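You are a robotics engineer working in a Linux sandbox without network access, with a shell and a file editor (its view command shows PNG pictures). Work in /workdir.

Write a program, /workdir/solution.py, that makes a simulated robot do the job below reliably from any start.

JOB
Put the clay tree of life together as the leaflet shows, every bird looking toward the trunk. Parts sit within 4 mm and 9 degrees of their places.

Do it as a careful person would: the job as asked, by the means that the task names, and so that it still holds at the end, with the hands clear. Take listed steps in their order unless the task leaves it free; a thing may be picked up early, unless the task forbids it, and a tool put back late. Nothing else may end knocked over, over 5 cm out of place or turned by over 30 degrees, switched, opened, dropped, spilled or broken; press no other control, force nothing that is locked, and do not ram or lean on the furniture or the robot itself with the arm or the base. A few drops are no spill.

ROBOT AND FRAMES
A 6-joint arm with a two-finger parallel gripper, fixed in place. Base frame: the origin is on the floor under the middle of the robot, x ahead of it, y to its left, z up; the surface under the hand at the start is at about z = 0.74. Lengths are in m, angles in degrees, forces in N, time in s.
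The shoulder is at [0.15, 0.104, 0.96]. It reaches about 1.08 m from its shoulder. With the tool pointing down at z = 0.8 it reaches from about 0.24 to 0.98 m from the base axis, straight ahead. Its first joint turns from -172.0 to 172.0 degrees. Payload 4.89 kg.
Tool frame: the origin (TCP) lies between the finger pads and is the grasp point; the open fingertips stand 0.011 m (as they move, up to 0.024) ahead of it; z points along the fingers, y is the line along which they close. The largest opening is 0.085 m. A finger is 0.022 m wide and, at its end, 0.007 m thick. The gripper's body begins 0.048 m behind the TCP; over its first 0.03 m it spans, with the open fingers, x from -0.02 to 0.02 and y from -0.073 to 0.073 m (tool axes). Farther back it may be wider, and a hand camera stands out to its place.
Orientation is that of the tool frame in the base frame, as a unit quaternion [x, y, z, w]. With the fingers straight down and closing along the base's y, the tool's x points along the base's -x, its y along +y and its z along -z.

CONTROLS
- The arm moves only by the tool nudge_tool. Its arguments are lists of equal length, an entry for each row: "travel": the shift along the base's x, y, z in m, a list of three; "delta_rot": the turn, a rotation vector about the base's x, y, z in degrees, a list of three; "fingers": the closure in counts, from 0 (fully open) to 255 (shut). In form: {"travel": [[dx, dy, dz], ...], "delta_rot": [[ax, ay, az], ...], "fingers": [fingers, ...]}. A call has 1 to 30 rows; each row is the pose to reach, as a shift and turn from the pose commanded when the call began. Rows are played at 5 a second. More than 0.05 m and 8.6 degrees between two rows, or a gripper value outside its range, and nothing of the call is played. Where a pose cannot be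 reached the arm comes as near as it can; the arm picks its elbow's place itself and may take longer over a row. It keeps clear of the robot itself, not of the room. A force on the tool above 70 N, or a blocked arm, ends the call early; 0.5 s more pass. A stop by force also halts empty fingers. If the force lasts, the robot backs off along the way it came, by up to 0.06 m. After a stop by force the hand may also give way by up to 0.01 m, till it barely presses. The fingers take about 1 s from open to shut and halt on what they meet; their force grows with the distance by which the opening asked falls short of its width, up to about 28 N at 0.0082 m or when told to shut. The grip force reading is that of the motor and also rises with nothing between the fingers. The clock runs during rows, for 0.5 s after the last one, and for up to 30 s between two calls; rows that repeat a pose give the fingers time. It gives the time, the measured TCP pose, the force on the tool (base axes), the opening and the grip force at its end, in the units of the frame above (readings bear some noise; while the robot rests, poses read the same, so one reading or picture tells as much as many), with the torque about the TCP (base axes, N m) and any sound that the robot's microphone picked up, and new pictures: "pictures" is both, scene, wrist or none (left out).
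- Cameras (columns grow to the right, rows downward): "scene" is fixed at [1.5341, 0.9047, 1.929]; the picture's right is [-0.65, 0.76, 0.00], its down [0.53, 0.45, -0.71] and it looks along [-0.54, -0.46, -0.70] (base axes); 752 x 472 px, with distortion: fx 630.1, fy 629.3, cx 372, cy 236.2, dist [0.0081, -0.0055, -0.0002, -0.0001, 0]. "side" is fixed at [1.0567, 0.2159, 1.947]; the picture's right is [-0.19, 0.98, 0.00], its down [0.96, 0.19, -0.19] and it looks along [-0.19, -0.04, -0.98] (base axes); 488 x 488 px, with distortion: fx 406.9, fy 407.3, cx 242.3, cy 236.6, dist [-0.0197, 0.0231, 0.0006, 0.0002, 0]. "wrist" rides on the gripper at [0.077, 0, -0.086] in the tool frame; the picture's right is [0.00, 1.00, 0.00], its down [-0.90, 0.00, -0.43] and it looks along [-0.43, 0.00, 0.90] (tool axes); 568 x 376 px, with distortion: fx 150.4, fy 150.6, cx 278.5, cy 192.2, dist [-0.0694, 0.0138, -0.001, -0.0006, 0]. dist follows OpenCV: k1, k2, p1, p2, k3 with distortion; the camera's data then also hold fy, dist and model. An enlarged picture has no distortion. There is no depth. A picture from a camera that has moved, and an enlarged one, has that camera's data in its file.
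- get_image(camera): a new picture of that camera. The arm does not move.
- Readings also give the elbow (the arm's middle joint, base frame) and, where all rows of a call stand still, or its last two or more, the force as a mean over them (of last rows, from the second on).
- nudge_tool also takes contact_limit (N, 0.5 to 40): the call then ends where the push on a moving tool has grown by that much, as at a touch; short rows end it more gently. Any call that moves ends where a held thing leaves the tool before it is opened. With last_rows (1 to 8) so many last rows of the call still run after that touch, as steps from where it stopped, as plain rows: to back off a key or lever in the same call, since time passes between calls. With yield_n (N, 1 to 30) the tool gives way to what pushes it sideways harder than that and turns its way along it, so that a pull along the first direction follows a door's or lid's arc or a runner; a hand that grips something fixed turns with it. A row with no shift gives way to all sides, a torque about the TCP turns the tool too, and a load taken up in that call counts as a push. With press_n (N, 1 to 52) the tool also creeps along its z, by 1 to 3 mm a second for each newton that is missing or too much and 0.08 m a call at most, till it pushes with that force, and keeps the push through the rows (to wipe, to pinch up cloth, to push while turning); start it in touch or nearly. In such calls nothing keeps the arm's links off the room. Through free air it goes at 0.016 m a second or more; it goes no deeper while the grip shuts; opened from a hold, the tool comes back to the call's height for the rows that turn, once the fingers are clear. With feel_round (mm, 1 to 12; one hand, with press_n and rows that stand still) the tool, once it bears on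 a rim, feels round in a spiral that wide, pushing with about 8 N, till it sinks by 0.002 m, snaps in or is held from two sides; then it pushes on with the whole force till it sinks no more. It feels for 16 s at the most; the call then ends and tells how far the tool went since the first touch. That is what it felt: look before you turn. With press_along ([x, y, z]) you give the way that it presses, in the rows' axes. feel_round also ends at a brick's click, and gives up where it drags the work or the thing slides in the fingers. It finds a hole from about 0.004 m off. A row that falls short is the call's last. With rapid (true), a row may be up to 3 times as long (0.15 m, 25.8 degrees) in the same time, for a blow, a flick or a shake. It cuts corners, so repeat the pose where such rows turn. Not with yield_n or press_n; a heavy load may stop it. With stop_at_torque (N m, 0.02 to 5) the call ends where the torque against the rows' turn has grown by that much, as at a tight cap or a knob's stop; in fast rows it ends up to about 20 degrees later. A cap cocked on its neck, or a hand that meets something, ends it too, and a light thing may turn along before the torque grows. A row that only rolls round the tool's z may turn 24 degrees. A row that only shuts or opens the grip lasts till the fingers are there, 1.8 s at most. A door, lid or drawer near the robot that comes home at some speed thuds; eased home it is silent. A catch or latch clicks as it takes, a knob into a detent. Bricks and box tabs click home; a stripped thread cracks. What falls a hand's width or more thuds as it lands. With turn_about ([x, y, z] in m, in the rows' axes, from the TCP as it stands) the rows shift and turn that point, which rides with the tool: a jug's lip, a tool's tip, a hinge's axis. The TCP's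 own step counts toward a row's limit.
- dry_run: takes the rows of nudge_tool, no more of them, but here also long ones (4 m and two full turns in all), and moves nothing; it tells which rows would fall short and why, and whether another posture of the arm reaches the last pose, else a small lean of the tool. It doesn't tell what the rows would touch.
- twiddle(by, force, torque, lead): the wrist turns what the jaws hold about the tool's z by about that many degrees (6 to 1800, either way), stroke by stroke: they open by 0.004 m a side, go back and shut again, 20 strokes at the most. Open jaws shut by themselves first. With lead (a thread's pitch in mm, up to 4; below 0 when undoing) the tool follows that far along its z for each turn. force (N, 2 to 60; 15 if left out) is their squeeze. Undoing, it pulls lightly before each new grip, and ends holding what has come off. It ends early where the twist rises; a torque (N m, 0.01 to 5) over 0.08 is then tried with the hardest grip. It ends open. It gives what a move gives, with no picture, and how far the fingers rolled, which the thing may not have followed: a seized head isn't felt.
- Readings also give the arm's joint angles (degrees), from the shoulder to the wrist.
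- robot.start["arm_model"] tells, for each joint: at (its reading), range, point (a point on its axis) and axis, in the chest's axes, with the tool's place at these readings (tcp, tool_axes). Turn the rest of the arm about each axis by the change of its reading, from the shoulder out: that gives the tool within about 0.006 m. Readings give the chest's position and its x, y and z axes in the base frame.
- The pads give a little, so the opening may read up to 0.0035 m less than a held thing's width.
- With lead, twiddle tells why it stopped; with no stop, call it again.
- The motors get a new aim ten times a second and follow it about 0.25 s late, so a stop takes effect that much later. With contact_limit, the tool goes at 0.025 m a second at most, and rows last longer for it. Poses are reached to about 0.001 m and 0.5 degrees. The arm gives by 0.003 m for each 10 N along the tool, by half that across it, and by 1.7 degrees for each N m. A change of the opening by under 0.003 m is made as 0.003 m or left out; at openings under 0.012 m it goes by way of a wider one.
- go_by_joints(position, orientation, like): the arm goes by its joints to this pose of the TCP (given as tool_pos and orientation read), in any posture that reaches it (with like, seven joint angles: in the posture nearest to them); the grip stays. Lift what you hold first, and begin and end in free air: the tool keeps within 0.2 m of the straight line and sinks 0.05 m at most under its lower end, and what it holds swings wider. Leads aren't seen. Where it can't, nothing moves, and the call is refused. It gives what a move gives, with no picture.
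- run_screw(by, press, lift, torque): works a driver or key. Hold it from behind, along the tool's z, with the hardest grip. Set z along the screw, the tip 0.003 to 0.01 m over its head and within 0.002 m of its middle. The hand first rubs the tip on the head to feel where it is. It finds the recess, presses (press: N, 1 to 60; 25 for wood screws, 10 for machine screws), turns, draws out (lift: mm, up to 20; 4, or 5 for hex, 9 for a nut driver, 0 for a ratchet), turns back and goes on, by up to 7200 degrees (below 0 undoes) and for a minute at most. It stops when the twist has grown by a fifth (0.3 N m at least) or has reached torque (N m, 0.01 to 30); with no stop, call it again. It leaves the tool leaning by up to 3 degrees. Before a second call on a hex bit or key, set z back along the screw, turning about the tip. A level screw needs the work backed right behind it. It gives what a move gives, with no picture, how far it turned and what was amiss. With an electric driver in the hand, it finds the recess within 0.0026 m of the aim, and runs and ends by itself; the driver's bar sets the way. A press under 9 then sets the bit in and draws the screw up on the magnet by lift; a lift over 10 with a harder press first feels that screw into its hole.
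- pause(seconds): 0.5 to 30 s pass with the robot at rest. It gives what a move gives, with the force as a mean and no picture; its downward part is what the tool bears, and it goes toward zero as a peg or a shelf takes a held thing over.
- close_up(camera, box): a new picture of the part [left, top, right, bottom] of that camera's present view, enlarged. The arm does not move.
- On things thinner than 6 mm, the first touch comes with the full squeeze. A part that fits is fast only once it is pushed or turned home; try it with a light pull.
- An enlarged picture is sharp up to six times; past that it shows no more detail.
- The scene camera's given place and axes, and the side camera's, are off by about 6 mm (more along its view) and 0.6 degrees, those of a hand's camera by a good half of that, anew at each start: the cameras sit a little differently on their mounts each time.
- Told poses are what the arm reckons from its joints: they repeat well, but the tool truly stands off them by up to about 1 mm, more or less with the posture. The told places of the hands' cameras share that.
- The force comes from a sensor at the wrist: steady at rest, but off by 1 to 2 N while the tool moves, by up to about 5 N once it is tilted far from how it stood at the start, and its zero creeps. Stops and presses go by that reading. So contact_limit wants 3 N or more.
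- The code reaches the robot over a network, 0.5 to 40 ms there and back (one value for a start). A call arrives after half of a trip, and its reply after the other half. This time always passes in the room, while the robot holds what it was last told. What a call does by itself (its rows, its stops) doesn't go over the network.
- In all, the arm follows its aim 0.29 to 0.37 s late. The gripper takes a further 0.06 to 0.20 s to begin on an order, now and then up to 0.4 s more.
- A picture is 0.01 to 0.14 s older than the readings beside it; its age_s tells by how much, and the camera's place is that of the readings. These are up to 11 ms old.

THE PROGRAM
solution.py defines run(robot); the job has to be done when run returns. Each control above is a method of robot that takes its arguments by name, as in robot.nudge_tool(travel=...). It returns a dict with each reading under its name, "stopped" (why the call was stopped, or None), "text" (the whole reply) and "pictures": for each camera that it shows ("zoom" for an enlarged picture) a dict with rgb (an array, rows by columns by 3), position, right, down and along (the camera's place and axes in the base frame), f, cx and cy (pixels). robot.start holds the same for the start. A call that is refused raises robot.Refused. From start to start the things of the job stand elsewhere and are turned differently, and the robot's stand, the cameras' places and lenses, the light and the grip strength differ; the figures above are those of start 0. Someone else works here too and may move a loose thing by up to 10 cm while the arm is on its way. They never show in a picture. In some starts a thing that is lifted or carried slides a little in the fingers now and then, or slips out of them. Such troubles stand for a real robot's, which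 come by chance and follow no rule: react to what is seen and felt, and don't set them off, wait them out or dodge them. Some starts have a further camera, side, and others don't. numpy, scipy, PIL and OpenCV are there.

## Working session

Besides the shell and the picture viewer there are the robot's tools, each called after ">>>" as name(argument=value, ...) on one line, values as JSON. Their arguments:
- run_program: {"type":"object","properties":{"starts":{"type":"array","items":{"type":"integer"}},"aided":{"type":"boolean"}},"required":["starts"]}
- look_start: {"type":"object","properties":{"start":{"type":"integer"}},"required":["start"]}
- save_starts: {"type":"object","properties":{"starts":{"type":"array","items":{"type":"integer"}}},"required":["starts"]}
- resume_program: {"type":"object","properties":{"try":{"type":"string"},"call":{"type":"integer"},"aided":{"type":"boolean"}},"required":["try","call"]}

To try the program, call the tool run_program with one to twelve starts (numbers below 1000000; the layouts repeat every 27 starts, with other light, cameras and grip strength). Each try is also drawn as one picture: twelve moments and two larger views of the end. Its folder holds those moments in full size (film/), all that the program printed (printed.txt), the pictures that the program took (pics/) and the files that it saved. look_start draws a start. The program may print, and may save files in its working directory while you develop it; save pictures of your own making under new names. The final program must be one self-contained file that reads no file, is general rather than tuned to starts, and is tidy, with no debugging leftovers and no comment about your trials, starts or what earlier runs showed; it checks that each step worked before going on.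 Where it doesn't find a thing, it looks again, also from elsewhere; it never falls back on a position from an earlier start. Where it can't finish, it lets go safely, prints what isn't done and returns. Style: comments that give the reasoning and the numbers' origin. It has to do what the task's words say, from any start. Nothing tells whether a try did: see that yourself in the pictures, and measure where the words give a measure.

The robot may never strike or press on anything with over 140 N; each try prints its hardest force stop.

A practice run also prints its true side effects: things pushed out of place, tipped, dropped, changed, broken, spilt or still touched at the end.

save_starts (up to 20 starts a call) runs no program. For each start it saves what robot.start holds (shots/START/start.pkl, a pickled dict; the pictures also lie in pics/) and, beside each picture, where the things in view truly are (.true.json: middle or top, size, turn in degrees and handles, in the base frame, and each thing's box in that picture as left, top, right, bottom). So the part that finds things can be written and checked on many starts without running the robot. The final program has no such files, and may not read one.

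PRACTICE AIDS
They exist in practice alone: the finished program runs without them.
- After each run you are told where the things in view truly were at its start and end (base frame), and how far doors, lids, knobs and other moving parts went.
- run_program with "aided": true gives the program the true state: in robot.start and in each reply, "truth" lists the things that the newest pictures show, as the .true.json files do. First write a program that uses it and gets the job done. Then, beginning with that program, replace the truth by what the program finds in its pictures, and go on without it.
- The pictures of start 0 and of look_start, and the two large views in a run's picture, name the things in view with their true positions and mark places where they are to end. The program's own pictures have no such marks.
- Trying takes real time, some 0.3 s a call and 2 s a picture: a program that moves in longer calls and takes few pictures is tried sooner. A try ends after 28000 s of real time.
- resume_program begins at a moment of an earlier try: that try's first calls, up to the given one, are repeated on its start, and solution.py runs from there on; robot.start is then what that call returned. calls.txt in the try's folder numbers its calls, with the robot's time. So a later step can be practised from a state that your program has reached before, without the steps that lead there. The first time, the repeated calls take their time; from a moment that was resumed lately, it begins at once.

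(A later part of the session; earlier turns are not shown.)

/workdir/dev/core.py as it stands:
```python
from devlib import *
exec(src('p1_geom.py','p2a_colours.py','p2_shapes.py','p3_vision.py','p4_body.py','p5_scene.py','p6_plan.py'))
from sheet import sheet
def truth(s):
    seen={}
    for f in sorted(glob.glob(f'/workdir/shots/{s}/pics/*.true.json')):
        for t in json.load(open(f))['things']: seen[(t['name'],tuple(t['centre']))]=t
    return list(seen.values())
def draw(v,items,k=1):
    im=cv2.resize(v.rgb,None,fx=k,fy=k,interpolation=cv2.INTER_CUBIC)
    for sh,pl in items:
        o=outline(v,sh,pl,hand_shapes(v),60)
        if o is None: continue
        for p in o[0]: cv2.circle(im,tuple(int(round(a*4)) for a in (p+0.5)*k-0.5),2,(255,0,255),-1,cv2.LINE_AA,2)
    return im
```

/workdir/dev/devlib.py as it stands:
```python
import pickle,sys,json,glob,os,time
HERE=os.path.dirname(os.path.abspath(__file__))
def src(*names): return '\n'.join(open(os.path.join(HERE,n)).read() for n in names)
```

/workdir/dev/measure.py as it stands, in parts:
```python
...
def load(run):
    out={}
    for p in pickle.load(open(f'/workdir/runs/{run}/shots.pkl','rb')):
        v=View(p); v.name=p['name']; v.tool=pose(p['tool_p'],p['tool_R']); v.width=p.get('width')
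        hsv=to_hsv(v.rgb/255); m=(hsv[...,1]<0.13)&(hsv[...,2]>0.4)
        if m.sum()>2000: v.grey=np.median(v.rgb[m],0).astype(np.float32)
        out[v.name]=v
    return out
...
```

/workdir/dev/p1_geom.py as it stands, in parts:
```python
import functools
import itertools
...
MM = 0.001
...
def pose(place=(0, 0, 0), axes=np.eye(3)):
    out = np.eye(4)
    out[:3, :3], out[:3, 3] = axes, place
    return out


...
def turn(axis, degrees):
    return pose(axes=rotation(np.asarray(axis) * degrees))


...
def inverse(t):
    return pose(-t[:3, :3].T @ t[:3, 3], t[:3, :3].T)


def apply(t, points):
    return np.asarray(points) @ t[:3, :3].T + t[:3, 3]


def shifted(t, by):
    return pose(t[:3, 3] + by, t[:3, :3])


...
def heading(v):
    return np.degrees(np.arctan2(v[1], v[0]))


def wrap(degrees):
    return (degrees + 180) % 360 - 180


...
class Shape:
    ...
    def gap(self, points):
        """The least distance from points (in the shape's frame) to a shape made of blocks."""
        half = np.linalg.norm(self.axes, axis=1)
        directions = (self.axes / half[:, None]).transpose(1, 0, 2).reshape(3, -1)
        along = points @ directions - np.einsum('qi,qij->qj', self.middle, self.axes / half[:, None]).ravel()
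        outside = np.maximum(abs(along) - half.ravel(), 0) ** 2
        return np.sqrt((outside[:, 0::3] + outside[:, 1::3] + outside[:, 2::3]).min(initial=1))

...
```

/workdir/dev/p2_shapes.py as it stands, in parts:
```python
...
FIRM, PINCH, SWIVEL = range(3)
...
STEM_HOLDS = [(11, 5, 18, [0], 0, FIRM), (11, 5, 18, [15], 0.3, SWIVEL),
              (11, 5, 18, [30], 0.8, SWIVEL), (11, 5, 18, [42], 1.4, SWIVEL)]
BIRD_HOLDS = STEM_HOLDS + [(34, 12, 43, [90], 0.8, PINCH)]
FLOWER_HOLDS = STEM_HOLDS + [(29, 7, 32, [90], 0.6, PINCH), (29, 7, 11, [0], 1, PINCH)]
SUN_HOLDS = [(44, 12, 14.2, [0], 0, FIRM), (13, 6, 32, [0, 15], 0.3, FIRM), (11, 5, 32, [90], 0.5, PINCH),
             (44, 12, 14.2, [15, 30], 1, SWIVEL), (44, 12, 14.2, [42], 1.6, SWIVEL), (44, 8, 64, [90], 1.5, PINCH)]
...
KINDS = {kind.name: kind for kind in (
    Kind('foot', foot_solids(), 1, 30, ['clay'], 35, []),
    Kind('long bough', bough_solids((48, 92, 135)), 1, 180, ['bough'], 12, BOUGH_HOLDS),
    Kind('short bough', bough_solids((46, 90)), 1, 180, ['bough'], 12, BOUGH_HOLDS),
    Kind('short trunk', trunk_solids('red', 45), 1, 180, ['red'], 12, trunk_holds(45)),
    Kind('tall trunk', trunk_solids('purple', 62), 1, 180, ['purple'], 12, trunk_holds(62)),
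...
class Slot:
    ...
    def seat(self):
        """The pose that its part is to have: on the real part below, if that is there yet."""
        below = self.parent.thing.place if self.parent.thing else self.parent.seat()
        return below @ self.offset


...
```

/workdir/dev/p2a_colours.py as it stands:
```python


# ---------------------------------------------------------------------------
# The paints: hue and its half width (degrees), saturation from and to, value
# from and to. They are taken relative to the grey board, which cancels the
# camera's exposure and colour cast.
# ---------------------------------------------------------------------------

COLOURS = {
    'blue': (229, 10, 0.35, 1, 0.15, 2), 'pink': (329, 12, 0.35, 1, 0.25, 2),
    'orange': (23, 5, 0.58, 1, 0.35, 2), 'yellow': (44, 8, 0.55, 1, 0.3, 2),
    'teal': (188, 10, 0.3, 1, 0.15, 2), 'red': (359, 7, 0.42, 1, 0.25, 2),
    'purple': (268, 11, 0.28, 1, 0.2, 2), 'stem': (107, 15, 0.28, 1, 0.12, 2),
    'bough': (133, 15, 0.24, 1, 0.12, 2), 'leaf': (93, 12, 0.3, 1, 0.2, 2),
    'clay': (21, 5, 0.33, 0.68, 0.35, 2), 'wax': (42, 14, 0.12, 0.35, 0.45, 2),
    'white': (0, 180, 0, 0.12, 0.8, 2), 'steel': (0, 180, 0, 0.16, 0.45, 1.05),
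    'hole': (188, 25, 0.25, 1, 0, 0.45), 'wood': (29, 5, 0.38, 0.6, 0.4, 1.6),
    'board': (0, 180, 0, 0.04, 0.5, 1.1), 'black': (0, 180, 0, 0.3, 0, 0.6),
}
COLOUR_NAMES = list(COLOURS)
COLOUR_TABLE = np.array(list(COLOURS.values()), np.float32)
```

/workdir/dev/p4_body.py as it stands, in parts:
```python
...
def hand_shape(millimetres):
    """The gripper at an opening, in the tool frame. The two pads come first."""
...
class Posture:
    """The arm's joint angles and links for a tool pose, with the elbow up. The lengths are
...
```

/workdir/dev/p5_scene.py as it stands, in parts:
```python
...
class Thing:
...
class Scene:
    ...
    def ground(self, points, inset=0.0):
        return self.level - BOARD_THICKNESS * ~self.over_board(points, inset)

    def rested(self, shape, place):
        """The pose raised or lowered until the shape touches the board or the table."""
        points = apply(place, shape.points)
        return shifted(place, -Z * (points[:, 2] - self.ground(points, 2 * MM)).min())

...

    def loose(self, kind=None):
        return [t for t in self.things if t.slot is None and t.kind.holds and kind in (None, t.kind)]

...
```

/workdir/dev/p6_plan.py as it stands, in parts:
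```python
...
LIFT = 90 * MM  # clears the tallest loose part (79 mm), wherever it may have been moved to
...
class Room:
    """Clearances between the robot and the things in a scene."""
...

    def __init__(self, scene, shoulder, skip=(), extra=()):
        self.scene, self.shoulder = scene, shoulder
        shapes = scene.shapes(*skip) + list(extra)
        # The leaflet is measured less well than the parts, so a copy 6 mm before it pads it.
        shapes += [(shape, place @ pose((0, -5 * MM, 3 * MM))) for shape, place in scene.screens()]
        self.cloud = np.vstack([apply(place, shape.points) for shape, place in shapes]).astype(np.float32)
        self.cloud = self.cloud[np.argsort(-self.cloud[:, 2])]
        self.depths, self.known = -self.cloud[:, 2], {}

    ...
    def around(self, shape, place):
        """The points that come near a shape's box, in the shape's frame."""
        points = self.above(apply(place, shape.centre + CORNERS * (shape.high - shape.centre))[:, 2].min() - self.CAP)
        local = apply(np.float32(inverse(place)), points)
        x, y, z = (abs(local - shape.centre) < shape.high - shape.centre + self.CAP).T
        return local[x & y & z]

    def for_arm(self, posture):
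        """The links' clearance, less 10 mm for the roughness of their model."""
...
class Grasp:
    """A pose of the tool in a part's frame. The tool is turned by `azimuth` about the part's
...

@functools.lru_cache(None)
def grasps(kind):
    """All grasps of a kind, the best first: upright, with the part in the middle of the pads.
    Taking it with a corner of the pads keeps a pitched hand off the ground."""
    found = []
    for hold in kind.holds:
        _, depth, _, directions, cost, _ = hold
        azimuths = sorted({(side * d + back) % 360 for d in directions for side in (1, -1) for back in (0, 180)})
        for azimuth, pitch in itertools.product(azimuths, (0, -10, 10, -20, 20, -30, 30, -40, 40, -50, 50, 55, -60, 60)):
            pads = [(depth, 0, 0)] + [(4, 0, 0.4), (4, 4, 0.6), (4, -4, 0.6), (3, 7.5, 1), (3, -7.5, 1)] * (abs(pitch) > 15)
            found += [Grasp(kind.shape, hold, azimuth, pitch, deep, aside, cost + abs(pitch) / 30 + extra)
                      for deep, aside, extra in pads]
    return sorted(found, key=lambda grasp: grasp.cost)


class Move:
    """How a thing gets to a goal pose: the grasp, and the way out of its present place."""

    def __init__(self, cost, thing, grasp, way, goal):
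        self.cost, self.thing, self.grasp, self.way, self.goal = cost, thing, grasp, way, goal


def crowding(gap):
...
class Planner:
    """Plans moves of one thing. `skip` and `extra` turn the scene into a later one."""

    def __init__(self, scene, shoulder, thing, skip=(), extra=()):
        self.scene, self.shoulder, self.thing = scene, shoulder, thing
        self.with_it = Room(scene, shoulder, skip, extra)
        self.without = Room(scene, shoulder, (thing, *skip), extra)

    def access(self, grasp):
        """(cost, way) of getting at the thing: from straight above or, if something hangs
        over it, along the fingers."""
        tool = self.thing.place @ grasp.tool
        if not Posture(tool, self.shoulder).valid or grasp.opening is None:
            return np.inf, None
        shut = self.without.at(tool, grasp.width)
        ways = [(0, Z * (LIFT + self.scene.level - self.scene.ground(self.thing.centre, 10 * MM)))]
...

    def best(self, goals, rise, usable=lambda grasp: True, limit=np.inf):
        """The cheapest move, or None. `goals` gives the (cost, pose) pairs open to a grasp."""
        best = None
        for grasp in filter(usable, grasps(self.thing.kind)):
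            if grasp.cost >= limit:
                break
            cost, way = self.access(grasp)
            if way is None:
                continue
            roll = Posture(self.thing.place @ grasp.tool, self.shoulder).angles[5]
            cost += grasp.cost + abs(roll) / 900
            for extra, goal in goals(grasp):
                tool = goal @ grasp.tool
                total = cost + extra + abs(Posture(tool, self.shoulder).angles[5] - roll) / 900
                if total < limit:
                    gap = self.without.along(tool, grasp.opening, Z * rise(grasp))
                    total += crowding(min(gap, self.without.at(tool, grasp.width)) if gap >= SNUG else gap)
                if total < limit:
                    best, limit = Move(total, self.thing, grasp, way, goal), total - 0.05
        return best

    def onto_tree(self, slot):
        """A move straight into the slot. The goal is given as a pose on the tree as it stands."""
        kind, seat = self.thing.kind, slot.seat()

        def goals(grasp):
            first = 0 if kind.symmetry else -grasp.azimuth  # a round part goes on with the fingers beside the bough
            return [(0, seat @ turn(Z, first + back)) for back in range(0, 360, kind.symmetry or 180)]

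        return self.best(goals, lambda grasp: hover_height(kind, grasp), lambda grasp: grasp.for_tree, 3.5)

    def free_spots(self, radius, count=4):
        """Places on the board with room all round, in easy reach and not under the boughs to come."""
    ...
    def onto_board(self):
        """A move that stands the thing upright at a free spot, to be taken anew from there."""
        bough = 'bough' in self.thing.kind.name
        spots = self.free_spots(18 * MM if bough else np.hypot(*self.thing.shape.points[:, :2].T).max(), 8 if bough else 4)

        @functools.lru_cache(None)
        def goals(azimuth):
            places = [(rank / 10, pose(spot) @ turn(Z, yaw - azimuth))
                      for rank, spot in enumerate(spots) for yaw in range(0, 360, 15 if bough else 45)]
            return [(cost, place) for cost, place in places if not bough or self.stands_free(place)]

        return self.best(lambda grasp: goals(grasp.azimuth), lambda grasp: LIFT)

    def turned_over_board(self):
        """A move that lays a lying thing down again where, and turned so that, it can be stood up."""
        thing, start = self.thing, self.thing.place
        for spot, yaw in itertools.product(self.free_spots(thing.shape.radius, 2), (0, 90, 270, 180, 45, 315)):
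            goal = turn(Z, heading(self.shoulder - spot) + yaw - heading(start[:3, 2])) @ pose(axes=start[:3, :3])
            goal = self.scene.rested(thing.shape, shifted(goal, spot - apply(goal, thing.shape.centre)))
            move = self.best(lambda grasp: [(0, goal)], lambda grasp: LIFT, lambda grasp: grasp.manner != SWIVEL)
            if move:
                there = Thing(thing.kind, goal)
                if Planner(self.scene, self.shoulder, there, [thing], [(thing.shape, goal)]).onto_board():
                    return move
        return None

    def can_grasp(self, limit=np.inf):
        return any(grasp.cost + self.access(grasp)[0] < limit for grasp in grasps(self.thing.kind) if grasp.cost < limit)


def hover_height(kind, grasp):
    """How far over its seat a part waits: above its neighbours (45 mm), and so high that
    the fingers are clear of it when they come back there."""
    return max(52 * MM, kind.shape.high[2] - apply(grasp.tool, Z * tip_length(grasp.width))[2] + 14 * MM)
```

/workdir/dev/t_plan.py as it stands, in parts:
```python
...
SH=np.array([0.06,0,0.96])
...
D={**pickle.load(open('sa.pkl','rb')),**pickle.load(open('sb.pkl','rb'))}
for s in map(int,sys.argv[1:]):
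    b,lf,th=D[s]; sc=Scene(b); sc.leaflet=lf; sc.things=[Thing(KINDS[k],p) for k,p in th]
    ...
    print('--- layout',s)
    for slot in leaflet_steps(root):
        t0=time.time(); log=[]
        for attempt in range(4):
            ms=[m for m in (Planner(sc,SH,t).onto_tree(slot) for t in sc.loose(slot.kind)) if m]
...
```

```bash
cd /workdir/dev; export OMP_NUM_THREADS=1 OPENBLAS_NUM_THREADS=1
python - <<'EOF'
import re
s=open('p6_plan.py').read()
old=s[s.index("@functools.lru_cache(None)\ndef grasps(kind):"):s.index("class Move:")]
new='''@functools.lru_cache(None)
def grasps(kind, sideways=False):
    """All grasps of a kind, the best first: along its axis, or across it to shift a part that
    lies, and in the middle of the pads. A corner of the pads keeps a pitched hand off the ground."""
    found = []
    for hold in kind.holds:
        _, depth, _, directions, cost, manner = hold
        azimuths = sorted({(side * d + back) % 360 for d in directions for side in (1, -1) for back in (0, 180)})
        leans = (0, -10, 10, -20, 20, -30, 30, -40, 40, -50, 50, 55, -60, 60)
        pitches = [(0, lean) for lean in leans]
        if sideways:
            pitches = [(side, lean) for side in (90, -90) for lean in leans[:11] if manner != SWIVEL]
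        for azimuth, (side, lean) in itertools.product(azimuths, pitches):
            pads = [(depth, 0, 0)]
            if sideways or abs(lean) > 15:
                pads += [(4, 0, 0.4), (4, 4, 0.6), (4, -4, 0.6), (3, 7.5, 1), (3, -7.5, 1)]
            found += [Grasp(kind.shape, hold, azimuth, side + lean, deep, aside, cost + abs(lean) / 30 + extra)
                      for deep, aside, extra in pads]
    return sorted(found, key=lambda grasp: grasp.cost)


'''
s=s.replace(old,new)
s=s.replace('''    def best(self, goals, rise, usable=lambda grasp: True, limit=np.inf):
        """The cheapest move, or None. `goals` gives the (cost, pose) pairs open to a grasp."""
        best = None
        for grasp in filter(usable, grasps(self.thing.kind)):
''','''    def best(self, options, goals, rise=lambda grasp: LIFT, limit=np.inf):
        """The cheapest move, or None. `goals` gives the (cost, pose) pairs open to a grasp."""
        best = None
        for grasp in options:
''')
s=s.replace("return self.best(goals, lambda grasp: hover_height(kind, grasp), lambda grasp: grasp.for_tree, 3.5)",
"return self.best([g for g in grasps(kind) if g.for_tree], goals, lambda grasp: hover_height(kind, grasp), 3.5)")
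s=s.replace("return self.best(lambda grasp: goals(grasp.azimuth), lambda grasp: LIFT)","return self.best(grasps(self.thing.kind), lambda grasp: goals(grasp.azimuth))")
s=s.replace("move = self.best(lambda grasp: [(0, goal)], lambda grasp: LIFT, lambda grasp: grasp.manner != SWIVEL)","move = self.best(grasps(thing.kind, True), lambda grasp: [(0, goal)])")
s=s.replace("(0, 90, 270, 180, 45, 315)","(0, 90, 270, 45, 315, 180)")
open('p6_plan.py','w').write(s)
s=open('p2_shapes.py').read()
s=s.replace("""(11, 5, 18, [30], 0.8, SWIVEL), (11, 5, 18, [42], 1.4, SWIVEL)]""","""(11, 5, 18, [30], 0.8, SWIVEL), (11, 5, 18, [42], 1.4, SWIVEL), (7, 5, 18, [75, 90], 0, PINCH)]""")
open('p2_shapes.py','w').write(s)
EOF
sed -i "s/for attempt in range(4):/for attempt in range(4):\n            if attempt==0 and slot.kind.name=='tall trunk': early(sc,steps,slot)/; s/for slot in leaflet_steps(root):/steps=leaflet_steps(root)\n    for slot in steps:/" t_plan.py
python - <<'EOF'
s=open('t_plan.py').read()
s=s.replace("for s in map(int","""def early(sc,steps,now):
    for t in sc.loose():
        mine=[s for s in steps if s.kind is t.kind and s.thing is None][-1]
        extra=[(s.kind.shape,s.seat()) for s in steps[:steps.index(mine)] if s.thing is None]
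        if not Planner(sc,SH,t,[u for u in sc.loose() if u is not t],extra).can_grasp(4):
            t0=time.time();P=Planner(sc,SH,t); m=P.onto_board() or (t.tilt>30 and P.turned_over_board())
            print('EARLY',t.kind.name,round(t.tilt),m and (round(m.cost,1),m.grasp.azimuth,m.grasp.pitch,m.grasp.width,m.grasp.manner,np.round(apply(inverse(sc.board),m.goal[:3,3]),2)),round(time.time()-t0,1))
            if m: t.place=m.goal
for s in map(int""",1)
open('t_plan.py','w').write(s)
EOF
(timeout 550 python -u t_plan.py 0 2 4 > /tmp/a.txt 2>&1 &) ; timeout 550 python -u t_plan.py 8 9 12 > /tmp/b.txt 2>&1; sleep 5; cat /tmp/a.txt /tmp/b.txt | grep -E "layout|BOARD|STUCK|TURN|EARLY|rror|line"
```

```text
--- layout 0
EARLY orange flower 0 (np.float64(4.3), 180, -30, 0.011, 1, array([-0.28, -0.  ,  0.  ])) 0.9
EARLY white bird 0 False 0.4
orange flower    2.4s BOARD c=1.6 az=195 p=-20 w=18 m=2 tilt=0 r=0.95 | TREE c=0.1 az=180 p=0 w=18 roll 48>98
white bird       0.7s STUCK | [ 0.419 -0.012  0.019]
--- layout 2
cup              3.7s STUCK | [-0.062 -0.205 -0.001]
orange flower    0.2s BOARD c=1.0 az=90 p=-10 w=32 m=1 tilt=0 r=0.93 | TREE c=0.1 az=0 p=0 w=18 roll 45>99
--- layout 4
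EARLY orange flower 99 None 3.5
EARLY white bird 0 (np.float64(3.8), 90, 30, 0.043000000000000003, 1, array([-0.14, -0.1 ,  0.  ])) 3.7
orange flower    3.4s STUCK | [ 0.47  -0.023 -0.005]
--- layout 8
EARLY sun 0 (np.float64(0.7), 0, -20, 0.014199999999999999, 0, array([-0.28,  0.02,  0.  ])) 0.1
EARLY orange flower 0 (np.float64(1.0), 270, -10, 0.032, 1, array([-0.34,  0.08,  0.  ])) 0.1
EARLY orange flower 0 (np.float64(4.1), 0, 30, 0.011, 1, array([-0.38,  0.02,  0.  ])) 4.4
EARLY white bird 97 None 3.9
white bird       2.6s BOARD c=2.8 az=138 p=20 w=18 m=2 tilt=0 r=0.91 | TREE c=0.2 az=180 p=0 w=18 roll 67>-80
white bird       3.2s STUCK | [ 0.459  0.098 -0.003]
--- layout 9
EARLY sun 103 None 2.3
sun              2.7s STUCK | [ 0.487  0.109 -0.001]
--- layout 12
EARLY sun 102 None 1.8
EARLY orange flower 0 False 0.8
EARLY white bird 0 (np.float64(0.4), 180, -10, 0.018000000000000002, 0, array([-0.28,  0.  , -0.  ])) 0.1
orange flower    1.3s BOARD c=1.0 az=90 p=-10 w=32 m=1 tilt=0 r=0.91 | TREE c=0.1 az=0 p=0 w=18 roll 28>105
orange flower    1.0s STUCK | [ 0.368 -0.055  0.022]
sun              2.1s STUCK | [ 0.504  0.051 -0.001]
```

```bash
cd /workdir/dev; export OMP_NUM_THREADS=1 OPENBLAS_NUM_THREADS=1
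cat > t_why.py <<'EOF'
from core import *
import collections
SH=np.array([0.06,0,0.96])
D={**pickle.load(open('sa.pkl','rb')),**pickle.load(open('sb.pkl','rb'))}
for s,name,xy in [(0,'white bird',(.419,-.012)),(12,'orange flower',(.368,-.055)),(2,'cup',(-.062,-.205)),(4,'orange flower',(.47,-.023)),(8,'white bird',(.459,.098)),(9,'sun',(.487,.109)),(12,'sun',(.5,.05))]:
    b,lf,th=D[s]; sc=Scene(b); sc.leaflet=lf; sc.things=[Thing(KINDS[k],p) for k,p in th]
    t=min(sc.loose(KINDS[name]),key=lambda t:np.linalg.norm(apply(inverse(b),t.centre)[:2]-xy))
    keep=[u for u in sc.things if u is t or u.kind.name in ('foot',)]; sc.things=keep
    P=Planner(sc,SH,t); C=collections.Counter(); best=[]
    rad=heading(t.centre-SH)
    print('---',s,name,'r',np.linalg.norm((t.centre-SH)[:2]).round(3),'tilt',round(t.tilt),'x vs radial',round(wrap(heading(t.place[:3,0])-rad)),'z vs radial',round(wrap(heading(t.place[:3,2])-rad)),'x up',round(t.place[2,0],2),'y up',round(t.place[2,1],2),'z',t.place[2,3].round(4))
    for g in grasps(t.kind,t.tilt>30):
        tool=t.place@g.tool; p=Posture(tool,SH)
        if not p.valid: C['invalid']+=1; continue
        if g.opening is None: C['self']+=1; continue
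        hand=hand_shape(round(g.width/MM)); c=apply(tool,hand.corners); gg=(c[:,2]-sc.ground(c,-1.5*MM)).min()+.5*MM
        hg=hand.gap(P.without.around(hand,tool)); ag=P.without.for_arm(p)
        hand=hand_shape(round(g.opening/MM)); hg2=hand.gap(P.with_it.around(hand,tool))
        a=P.access(g)
        if a[1] is not None: C['ok']+=1
        best.append((a[1] is not None,round(min(gg,hg,ag,hg2)*1000,1),round(gg*1000,1),round(hg*1000,1),round(ag*1000,1),round(hg2*1000,1),g.azimuth,g.pitch,round(g.width*1000),round(g.cost,1),np.round(p.angles[[1,2,5]]).tolist()))
    print(dict(C)); 
    for r in sorted(best,reverse=True)[:3]: print('   ',[float(x) if not isinstance(x,list) else x for x in r])
    print('   spots',[np.round(apply(inverse(b),p),2)[:2].tolist() for p in P.free_spots(t.shape.radius)])
    m=P.onto_board(); print('   board',m and (m.cost,m.grasp.azimuth,m.grasp.pitch,m.grasp.width))
    if t.tilt>30:
        for yaw in (0,90,180):
            spot=P.free_spots(t.shape.radius,2)[0]
            goal = turn(Z, heading(SH - spot) + yaw - heading(t.place[:3, 2])) @ pose(axes=t.place[:3, :3])
            goal = sc.rested(t.shape, shifted(goal, spot - apply(goal, t.shape.centre)))
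            m1=P.best(grasps(t.kind,True),lambda g:[(0,goal)])
            m2=Planner(sc,SH,Thing(t.kind,goal),[t],[(t.shape,goal)]).onto_board()
            print('   yaw',yaw,[m and (round(m.cost,1),m.grasp.azimuth,m.grasp.pitch,m.grasp.width) for m in (m1,m2)])
EOF
python t_why.py
```

```text
--- 0 white bird r 0.996 tilt 0 x vs radial 166 z vs radial -107 x up -0.0 y up -0.0 z 0.752
{'invalid': 1248, 'ok': 26}
    [1.0, 5.6, 6.9, 1000.0, 8.1, 5.6, 210.0, -40.0, 18.0, 3.1, [72.0, 46.0, -22.0]]
    [1.0, 5.6, 6.9, 1000.0, 8.1, 5.6, 30.0, 40.0, 18.0, 3.1, [72.0, 46.0, 158.0]]
    [1.0, 5.2, 6.9, 1000.0, 8.7, 5.2, 222.0, -40.0, 18.0, 3.7, [73.0, 43.0, -35.0]]
   spots [[-0.28, -0.0], [-0.32, 0.06], [-0.36, 0.0], [-0.36, 0.12]]
   board (np.float64(2.474113880359849), 210, -30, 0.018000000000000002)
--- 12 orange flower r 0.999 tilt 0 x vs radial 36 z vs radial -160 x up 0.0 y up -0.0 z 0.752
{'invalid': 1314, 'self': 51, 'ok': 44}
    [1.0, 4.7, 24.9, 1000.0, 6.1, 4.7, 180.0, 40.0, 11.0, 3.3, [73.0, 38.0, 137.0]]
    [1.0, 4.7, 24.9, 1000.0, 6.1, 4.7, 0.0, -40.0, 11.0, 3.3, [73.0, 38.0, -43.0]]
    [1.0, 4.7, 21.9, 1000.0, 6.6, 4.7, 180.0, 40.0, 11.0, 2.9, [73.0, 39.0, 137.0]]
   spots [[-0.28, 0.0], [-0.32, 0.06], [-0.36, 0.0], [-0.36, 0.12]]
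   board (np.float64(2.415741280268848), 330, -30, 0.018000000000000002)
--- 2 cup r 0.841 tilt 115 x vs radial 58 z vs radial -33 x up -0.04 y up 0.9 z 0.7573
{'invalid': 2580, 'ok': 48}
    [1.0, 4.5, 6.0, 1000.0, 35.1, 4.5, 90.0, 120.0, 28.0, 2.0, [60.0, 54.0, -157.0]]
    [1.0, 4.5, 6.0, 1000.0, 17.9, 4.5, 90.0, 110.0, 28.0, 1.7, [64.0, 45.0, -157.0]]
    [1.0, 4.5, 6.0, 90.8, 17.9, 4.5, 270.0, -110.0, 28.0, 1.7, [64.0, 45.0, 23.0]]
   spots [[-0.16, -0.1], [-0.24, -0.1], [-0.28, -0.04], [-0.32, -0.1]]
   board None
   yaw 0 [(np.float64(1.3), 270, -110, 0.028), None]
   yaw 90 [(np.float64(1.2), 270, -110, 0.028), None]
   yaw 180 [(np.float64(1.1), 270, -110, 0.028), None]
--- 4 orange flower r 0.935 tilt 99 x vs radial 137 z vs radial 48 x up 0.09 y up 0.98 z 0.7507
{'invalid': 1392, 'self': 62, 'ok': 14}
    [1.0, 4.1, 4.3, 1000.0, 36.7, 4.1, 270.0, -130.0, 18.0, 2.3, [68.0, 46.0, -60.0]]
    [1.0, 4.1, 4.3, 1000.0, 36.7, 4.1, 90.0, 130.0, 18.0, 2.3, [68.0, 46.0, 120.0]]
    [1.0, 4.1, 4.1, 1000.0, 44.1, 4.5, 255.0, -100.0, 18.0, 1.3, [70.0, 37.0, -58.0]]
   spots [[0.32, 0.12], [0.28, 0.06], [-0.14, -0.1], [-0.22, -0.08]]
   board None
   yaw 0 [(np.float64(1.7), 75, 100, 0.018000000000000002), None]
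   yaw 90 [(np.float64(1.7), 255, -100, 0.018000000000000002), None]
   yaw 180 [(np.float64(1.6), 255, -100, 0.018000000000000002), None]
--- 8 white bird r 0.888 tilt 97 x vs radial -25 z vs radial 65 x up 0.0 y up -0.99 z 0.7518
{'invalid': 1032, 'self': 106, 'ok': 64}
    [1.0, 4.5, 7.9, 1000.0, 23.8, 4.5, 270.0, 90.0, 18.0, 1.0, [70.0, 32.0, 107.0]]
    [1.0, 4.5, 7.9, 1000.0, 23.8, 4.5, 90.0, -90.0, 18.0, 1.0, [70.0, 32.0, -73.0]]
    [1.0, 4.5, 7.5, 1000.0, 43.0, 4.5, 270.0, 100.0, 18.0, 1.3, [66.0, 41.0, 104.0]]
   spots [[-0.28, 0.04], [-0.34, 0.1], [-0.38, 0.04], [0.32, 0.12]]
   board None
   yaw 0 [(np.float64(0.9), 270, 90, 0.018000000000000002), None]
   yaw 90 [(np.float64(0.8), 90, -90, 0.018000000000000002), None]
   yaw 180 [(np.float64(0.7), 90, -90, 0.018000000000000002), None]
--- 9 sun r 0.876 tilt 103 x vs radial 141 z vs radial 51 x up 0.0 y up 0.98 z 0.7599
{'invalid': 1342, 'ok': 104, 'self': 16}
    [1.0, 4.5, 14.8, 1000.0, 69.0, 4.5, 270.0, -100.0, 32.0, 1.8, [64.0, 45.0, -61.0]]
    [1.0, 4.5, 14.8, 1000.0, 69.0, 4.5, 90.0, 100.0, 32.0, 1.8, [64.0, 45.0, 119.0]]
    [1.0, 4.5, 14.2, 1000.0, 39.1, 4.5, 270.0, -90.0, 32.0, 1.5, [70.0, 32.0, -58.0]]
   spots [[0.34, 0.12], [-0.2, -0.08], [-0.26, -0.04], [-0.3, 0.02]]
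   board None
   yaw 0 [(np.float64(0.8), 90, 90, 0.032), None]
   yaw 90 [(np.float64(0.7), 270, -90, 0.032), None]
   yaw 180 [(np.float64(0.6), 270, -90, 0.032), None]
--- 12 sun r 1.018 tilt 102 x vs radial 132 z vs radial 42 x up 0.0 y up 0.98 z 0.7599
{'invalid': 1518}
    [0.0, -16.9, 4.3, 1000.0, -16.9, 4.5, 270.0, -140.0, 32.0, 3.2, [76.0, 34.0, -53.0]]
    [0.0, -16.9, 4.3, 1000.0, -16.9, 4.5, 90.0, 140.0, 32.0, 3.2, [76.0, 34.0, 127.0]]
    [0.0, -19.1, 5.6, 1000.0, -19.1, 4.5, 270.0, -140.0, 32.0, 2.8, [77.0, 33.0, -53.0]]
   spots [[-0.28, 0.02], [-0.34, 0.06], [-0.38, 0.12], [-0.38, 0.0]]
   board None
   yaw 0 [None, None]
   yaw 90 [None, None]
   yaw 180 [None, None]
```

```bash
cd /workdir/dev; export OMP_NUM_THREADS=1 OPENBLAS_NUM_THREADS=1
python - <<'EOF'
s=open('p6_plan.py').read()
s=s.replace("""    def __init__(self, scene, shoulder, skip=(), extra=()):
        self.scene, self.shoulder = scene, shoulder
        shapes = scene.shapes(*skip) + list(extra)
""","""    def __init__(self, scene, shoulder, *skip):
        self.scene, self.shoulder = scene, shoulder
        shapes = scene.shapes(*skip)
""")
s=s.replace('''    """Plans moves of one thing. `skip` and `extra` turn the scene into a later one."""

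    def __init__(self, scene, shoulder, thing, skip=(), extra=()):
        self.scene, self.shoulder, self.thing = scene, shoulder, thing
        self.with_it = Room(scene, shoulder, skip, extra)
        self.without = Room(scene, shoulder, (thing, *skip), extra)
''','''    """Plans moves of one thing."""

    def __init__(self, scene, shoulder, thing):
        self.scene, self.shoulder, self.thing = scene, shoulder, thing
        self.with_it, self.without = Room(scene, shoulder), Room(scene, shoulder, thing)
''')
s=s.replace("if Planner(self.scene, self.shoulder, there, [thing], [(thing.shape, goal)]).onto_board():","if Planner(self.scene.later([thing], [there]), self.shoulder, there).onto_board():")
s=s.replace("for lean in leans[:11] if manner != SWIVEL","for lean in leans if manner != SWIVEL")
open('p6_plan.py','w').write(s)
s=open('p5_scene.py').read()
s=s.replace('''    def loose(self''','''    def later(self, gone, new=()):
        """A scene as it would be without some things and with others."""
        scene = copy.copy(self)
        scene.things = [thing for thing in self.things if thing not in gone] + list(new)
        return scene

    def loose(self''')
open('p5_scene.py','w').write(s)
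s=open('p1_geom.py').read()
s=s.replace("import functools","import copy\nimport functools")
open('p1_geom.py','w').write(s)
s=open('p2_shapes.py').read()
s=s.replace("(11, 5, 32, [90], 0.5, PINCH)","(11, 5, 32, [60, 75, 90], 0.5, PINCH)")
open('p2_shapes.py','w').write(s)
s=open('t_plan.py').read()
s=s.replace("extra=[(s.kind.shape,s.seat())","extra=[Thing(s.kind,s.seat())").replace("Planner(sc,SH,t,[u for u in sc.loose() if u is not t],extra).can_grasp(4)","Planner(sc.later([u for u in sc.loose() if u is not t],extra),SH,t).can_grasp(4)").replace("slot.kind.name=='tall trunk'","'trunk' in slot.kind.name")
open('t_plan.py','w').write(s)
s=open('t_why.py').read()
s=s.replace("m2=Planner(sc,SH,Thing(t.kind,goal),[t],[(t.shape,goal)]).onto_board()","th=Thing(t.kind,goal); m2=Planner(sc.later([t],[th]),SH,th).onto_board()")
open('t_why.py','w').write(s)
EOF
(timeout 550 python -u t_plan.py 0 2 4 > /tmp/a.txt 2>&1 &) ; timeout 550 python -u t_plan.py 8 9 12 > /tmp/b.txt 2>&1; sleep 15; cat /tmp/a.txt /tmp/b.txt | grep -E "layout|BOARD|STUCK|TURN|EARLY|rror|line"; python t_why.py | tail -42 | grep -v "^    \["
```

```text
--- layout 0
EARLY orange flower 0 (np.float64(2.8), 210, -30, 0.018000000000000002, 2, array([-0.38, -0.02,  0.  ])) 1.8
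EARLY white bird 0 (np.float64(2.6), 210, -30, 0.018000000000000002, 2, array([-0.24,  0.04,  0.  ])) 1.1
orange flower    2.7s BOARD c=1.6 az=195 p=-20 w=18 m=2 tilt=0 r=0.95 | TREE c=0.1 az=180 p=0 w=18 roll 45>98
--- layout 2
EARLY cup 115 (np.float64(1.3), 270, -110, 0.028, 0, array([-0.28, -0.09,  0.03])) 0.6
cup              0.7s BOARD c=2.5 az=90 p=60 w=28 m=0 tilt=115 r=0.69 | TREE c=0.1 az=60 p=0 w=28 roll 108>91
orange flower    0.3s BOARD c=1.0 az=90 p=-10 w=32 m=1 tilt=0 r=0.93 | TREE c=0.1 az=0 p=0 w=18 roll 45>99
--- layout 4
EARLY orange flower 99 None 4.6
EARLY white bird 0 (np.float64(0.1), 0, 0, 0.018000000000000002, 0, array([-0.18, -0.1 ,  0.  ])) 0.1
EARLY orange flower 99 None 5.6
orange flower    4.8s STUCK | [ 0.47  -0.023 -0.005]
--- layout 8
EARLY sun 0 (np.float64(0.7), 0, -20, 0.014199999999999999, 0, array([-0.38,  0.02,  0.  ])) 0.1
EARLY orange flower 0 (np.float64(1.0), 270, -10, 0.032, 1, array([-0.32,  0.06,  0.  ])) 0.1
EARLY orange flower 0 (np.float64(0.1), 180, 0, 0.018000000000000002, 0, array([0.14, 0.12, 0.  ])) 0.0
EARLY white bird 97 (np.float64(0.9), 270, 90, 0.018000000000000002, 1, array([-0.14, -0.08,  0.01])) 0.7
EARLY white bird 97 (np.float64(0.9), 270, 100, 0.018000000000000002, 1, array([-0.39,  0.1 ,  0.01])) 1.1
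white bird       3.3s BOARD c=2.8 az=138 p=20 w=18 m=2 tilt=0 r=0.91 | TREE c=0.3 az=180 p=0 w=18 roll 74>-80
white bird       1.0s BOARD c=3.7 az=270 p=50 w=43 m=1 tilt=97 r=0.64 | TREE c=0.1 az=180 p=0 w=18 roll 16>85
--- layout 9
EARLY sun 103 (np.float64(0.8), 90, 90, 0.032, 1, array([-0.39, -0.08,  0.02])) 1.2
sun              2.1s BOARD c=4.1 az=90 p=50 w=64 m=1 tilt=103 r=0.68 | TREE c=0.1 az=0 p=0 w=14 roll 22>99
--- layout 12
EARLY sun 102 None 5.4
EARLY orange flower 0 (np.float64(2.4), 330, -30, 0.018000000000000002, 2, array([-0.32,  0.04, -0.  ])) 2.3
EARLY white bird 0 (np.float64(0.5), 180, -10, 0.018000000000000002, 0, array([0.12, 0.12, 0.  ])) 0.1
EARLY sun 102 None 7.8
orange flower    6.9s BOARD c=2.5 az=330 p=-30 w=18 m=2 tilt=0 r=0.91 | TREE c=0.1 az=0 p=0 w=18 roll 3>-83
sun             11.6s STUCK | [ 0.504  0.051 -0.001]
   yaw 90 [(np.float64(1.2), 270, -110, 0.028), (np.float64(2.0), 270, -50, 0.028)]
   yaw 180 [(np.float64(1.1), 270, -110, 0.028), None]
--- 4 orange flower r 0.935 tilt 99 x vs radial 137 z vs radial 48 x up 0.09 y up 0.98 z 0.7507
{'invalid': 1716, 'self': 80, 'ok': 19}
   spots [[0.32, 0.12], [0.28, 0.06], [-0.14, -0.1], [-0.22, -0.08]]
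   board None
   yaw 0 [(np.float64(1.7), 75, 100, 0.018000000000000002), None]
   yaw 90 [(np.float64(1.7), 255, -100, 0.018000000000000002), None]
   yaw 180 [(np.float64(1.6), 255, -100, 0.018000000000000002), None]
--- 8 white bird r 0.888 tilt 97 x vs radial -25 z vs radial 65 x up 0.0 y up -0.99 z 0.7518
{'invalid': 1308, 'self': 106, 'ok': 74}
   spots [[-0.28, 0.04], [-0.34, 0.1], [-0.38, 0.04], [0.32, 0.12]]
   board None
   yaw 0 [(np.float64(0.9), 270, 90, 0.018000000000000002), None]
   yaw 90 [(np.float64(0.8), 90, -90, 0.018000000000000002), (np.float64(2.9), 90, -30, 0.043000000000000003)]
   yaw 180 [(np.float64(0.7), 90, -90, 0.018000000000000002), (np.float64(4.0), 90, -60, 0.043000000000000003)]
--- 9 sun r 0.876 tilt 103 x vs radial 141 z vs radial 51 x up 0.0 y up 0.98 z 0.7599
{'invalid': 2659, 'ok': 256, 'self': 80}
   spots [[0.34, 0.12], [-0.2, -0.08], [-0.26, -0.04], [-0.3, 0.02]]
   board None
   yaw 0 [(np.float64(0.8), 90, 90, 0.032), None]
   yaw 90 [(np.float64(0.7), 270, -90, 0.032), (np.float64(3.9), 270, -40, 0.064)]
   yaw 180 [(np.float64(0.6), 270, -90, 0.032), None]
--- 12 sun r 1.018 tilt 102 x vs radial 132 z vs radial 42 x up 0.0 y up 0.98 z 0.7599
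{'invalid': 3071, 'self': 17}
   spots [[-0.28, 0.02], [-0.34, 0.06], [-0.38, 0.12], [-0.38, 0.0]]
   board None
   yaw 0 [None, None]
   yaw 90 [None, (np.float64(3.9), 270, -40, 0.064)]
   yaw 180 [None, (np.float64(4.3), 270, -60, 0.064)]
```

```bash
cd /workdir/dev; export OMP_NUM_THREADS=1 OPENBLAS_NUM_THREADS=1
python - <<'EOF'
s=open('p6_plan.py').read()
s=s.replace("leans = (0, -10, 10, -20, 20, -30, 30, -40, 40, -50, 50, 55, -60, 60)","leans = range(-70, 71, 10)")
open('p6_plan.py','w').write(s)
EOF
python t_why.py | tail -36 | grep -A8 -E "^--- (4|12 sun)"; python - <<'EOF'
from core import *
print([t for t in truth(12) if 'sun' in t['name']])
D=pickle.load(open('sb.pkl','rb')); b,l,th=D[12]; print(np.round(l,3)); print([np.round(p,3) for k,p in th if k=='sun'])
EOF
```

```text
--- 12 sun r 1.018 tilt 102 x vs radial 132 z vs radial 42 x up 0.0 y up 0.98 z 0.7599
{'invalid': 3258, 'self': 14}
    [0.0, -8.2, 1.4, 1000.0, -8.2, 4.5, 255.0, -130.0, 32.0, 2.8, [73.0, 39.0, -58.0]]
    [0.0, -8.2, 1.4, 1000.0, -8.2, 4.5, 75.0, 130.0, 32.0, 2.8, [73.0, 39.0, 122.0]]
    [0.0, -9.8, -0.9, 1000.0, -9.8, 4.5, 255.0, -140.0, 32.0, 3.2, [73.0, 44.0, -59.0]]
   spots [[-0.28, 0.02], [-0.34, 0.06], [-0.38, 0.12], [-0.38, 0.0]]
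   board None
   yaw 0 [None, None]
   yaw 90 [None, (np.float64(3.9), 270, -40, 0.064)]
[]
[[-0.    -1.     0.     0.583]
 [ 1.    -0.    -0.002  0.268]
 [ 0.002  0.     1.     0.744]
 [ 0.     0.     0.     1.   ]]
[array([[-1.   , -0.002, -0.02 ,  0.728],
       [-0.02 ,  0.211,  0.977,  0.732],
       [ 0.002,  0.978, -0.211,  0.76 ],
       [ 0.   ,  0.   ,  0.   ,  1.   ]])]
```

>>> look_start(start=12)

```text
t: 0.0
tool_pos: [0.6324, -0.0568, 1.0475]
orientation: [0.001, 1.0, 0.0, 0.0]
contact_force: [0.0, 0.0, 0.0]
torque: [0.0, 0.0, 0.0]
width: 0.0851
gripper_force: 0.1
joint angles: [-19.1, 10.5, 0.0, 92.5, 103.0, 90.0, -19.1]
elbow: [0.136, -0.019, 1.3782]
chest position: [-0.0001, 0.0001, 0.9601]
chest axes: [[1.0, 0.0, 0.0], [0.0, 1.0, 0.0], [0.0, 0.0, 1.0]]
pictures: runs/008_start12/pics/000_scene.png, runs/008_start12/pics/000_wrist.png, runs/008_start12/pics/000_side.png
```

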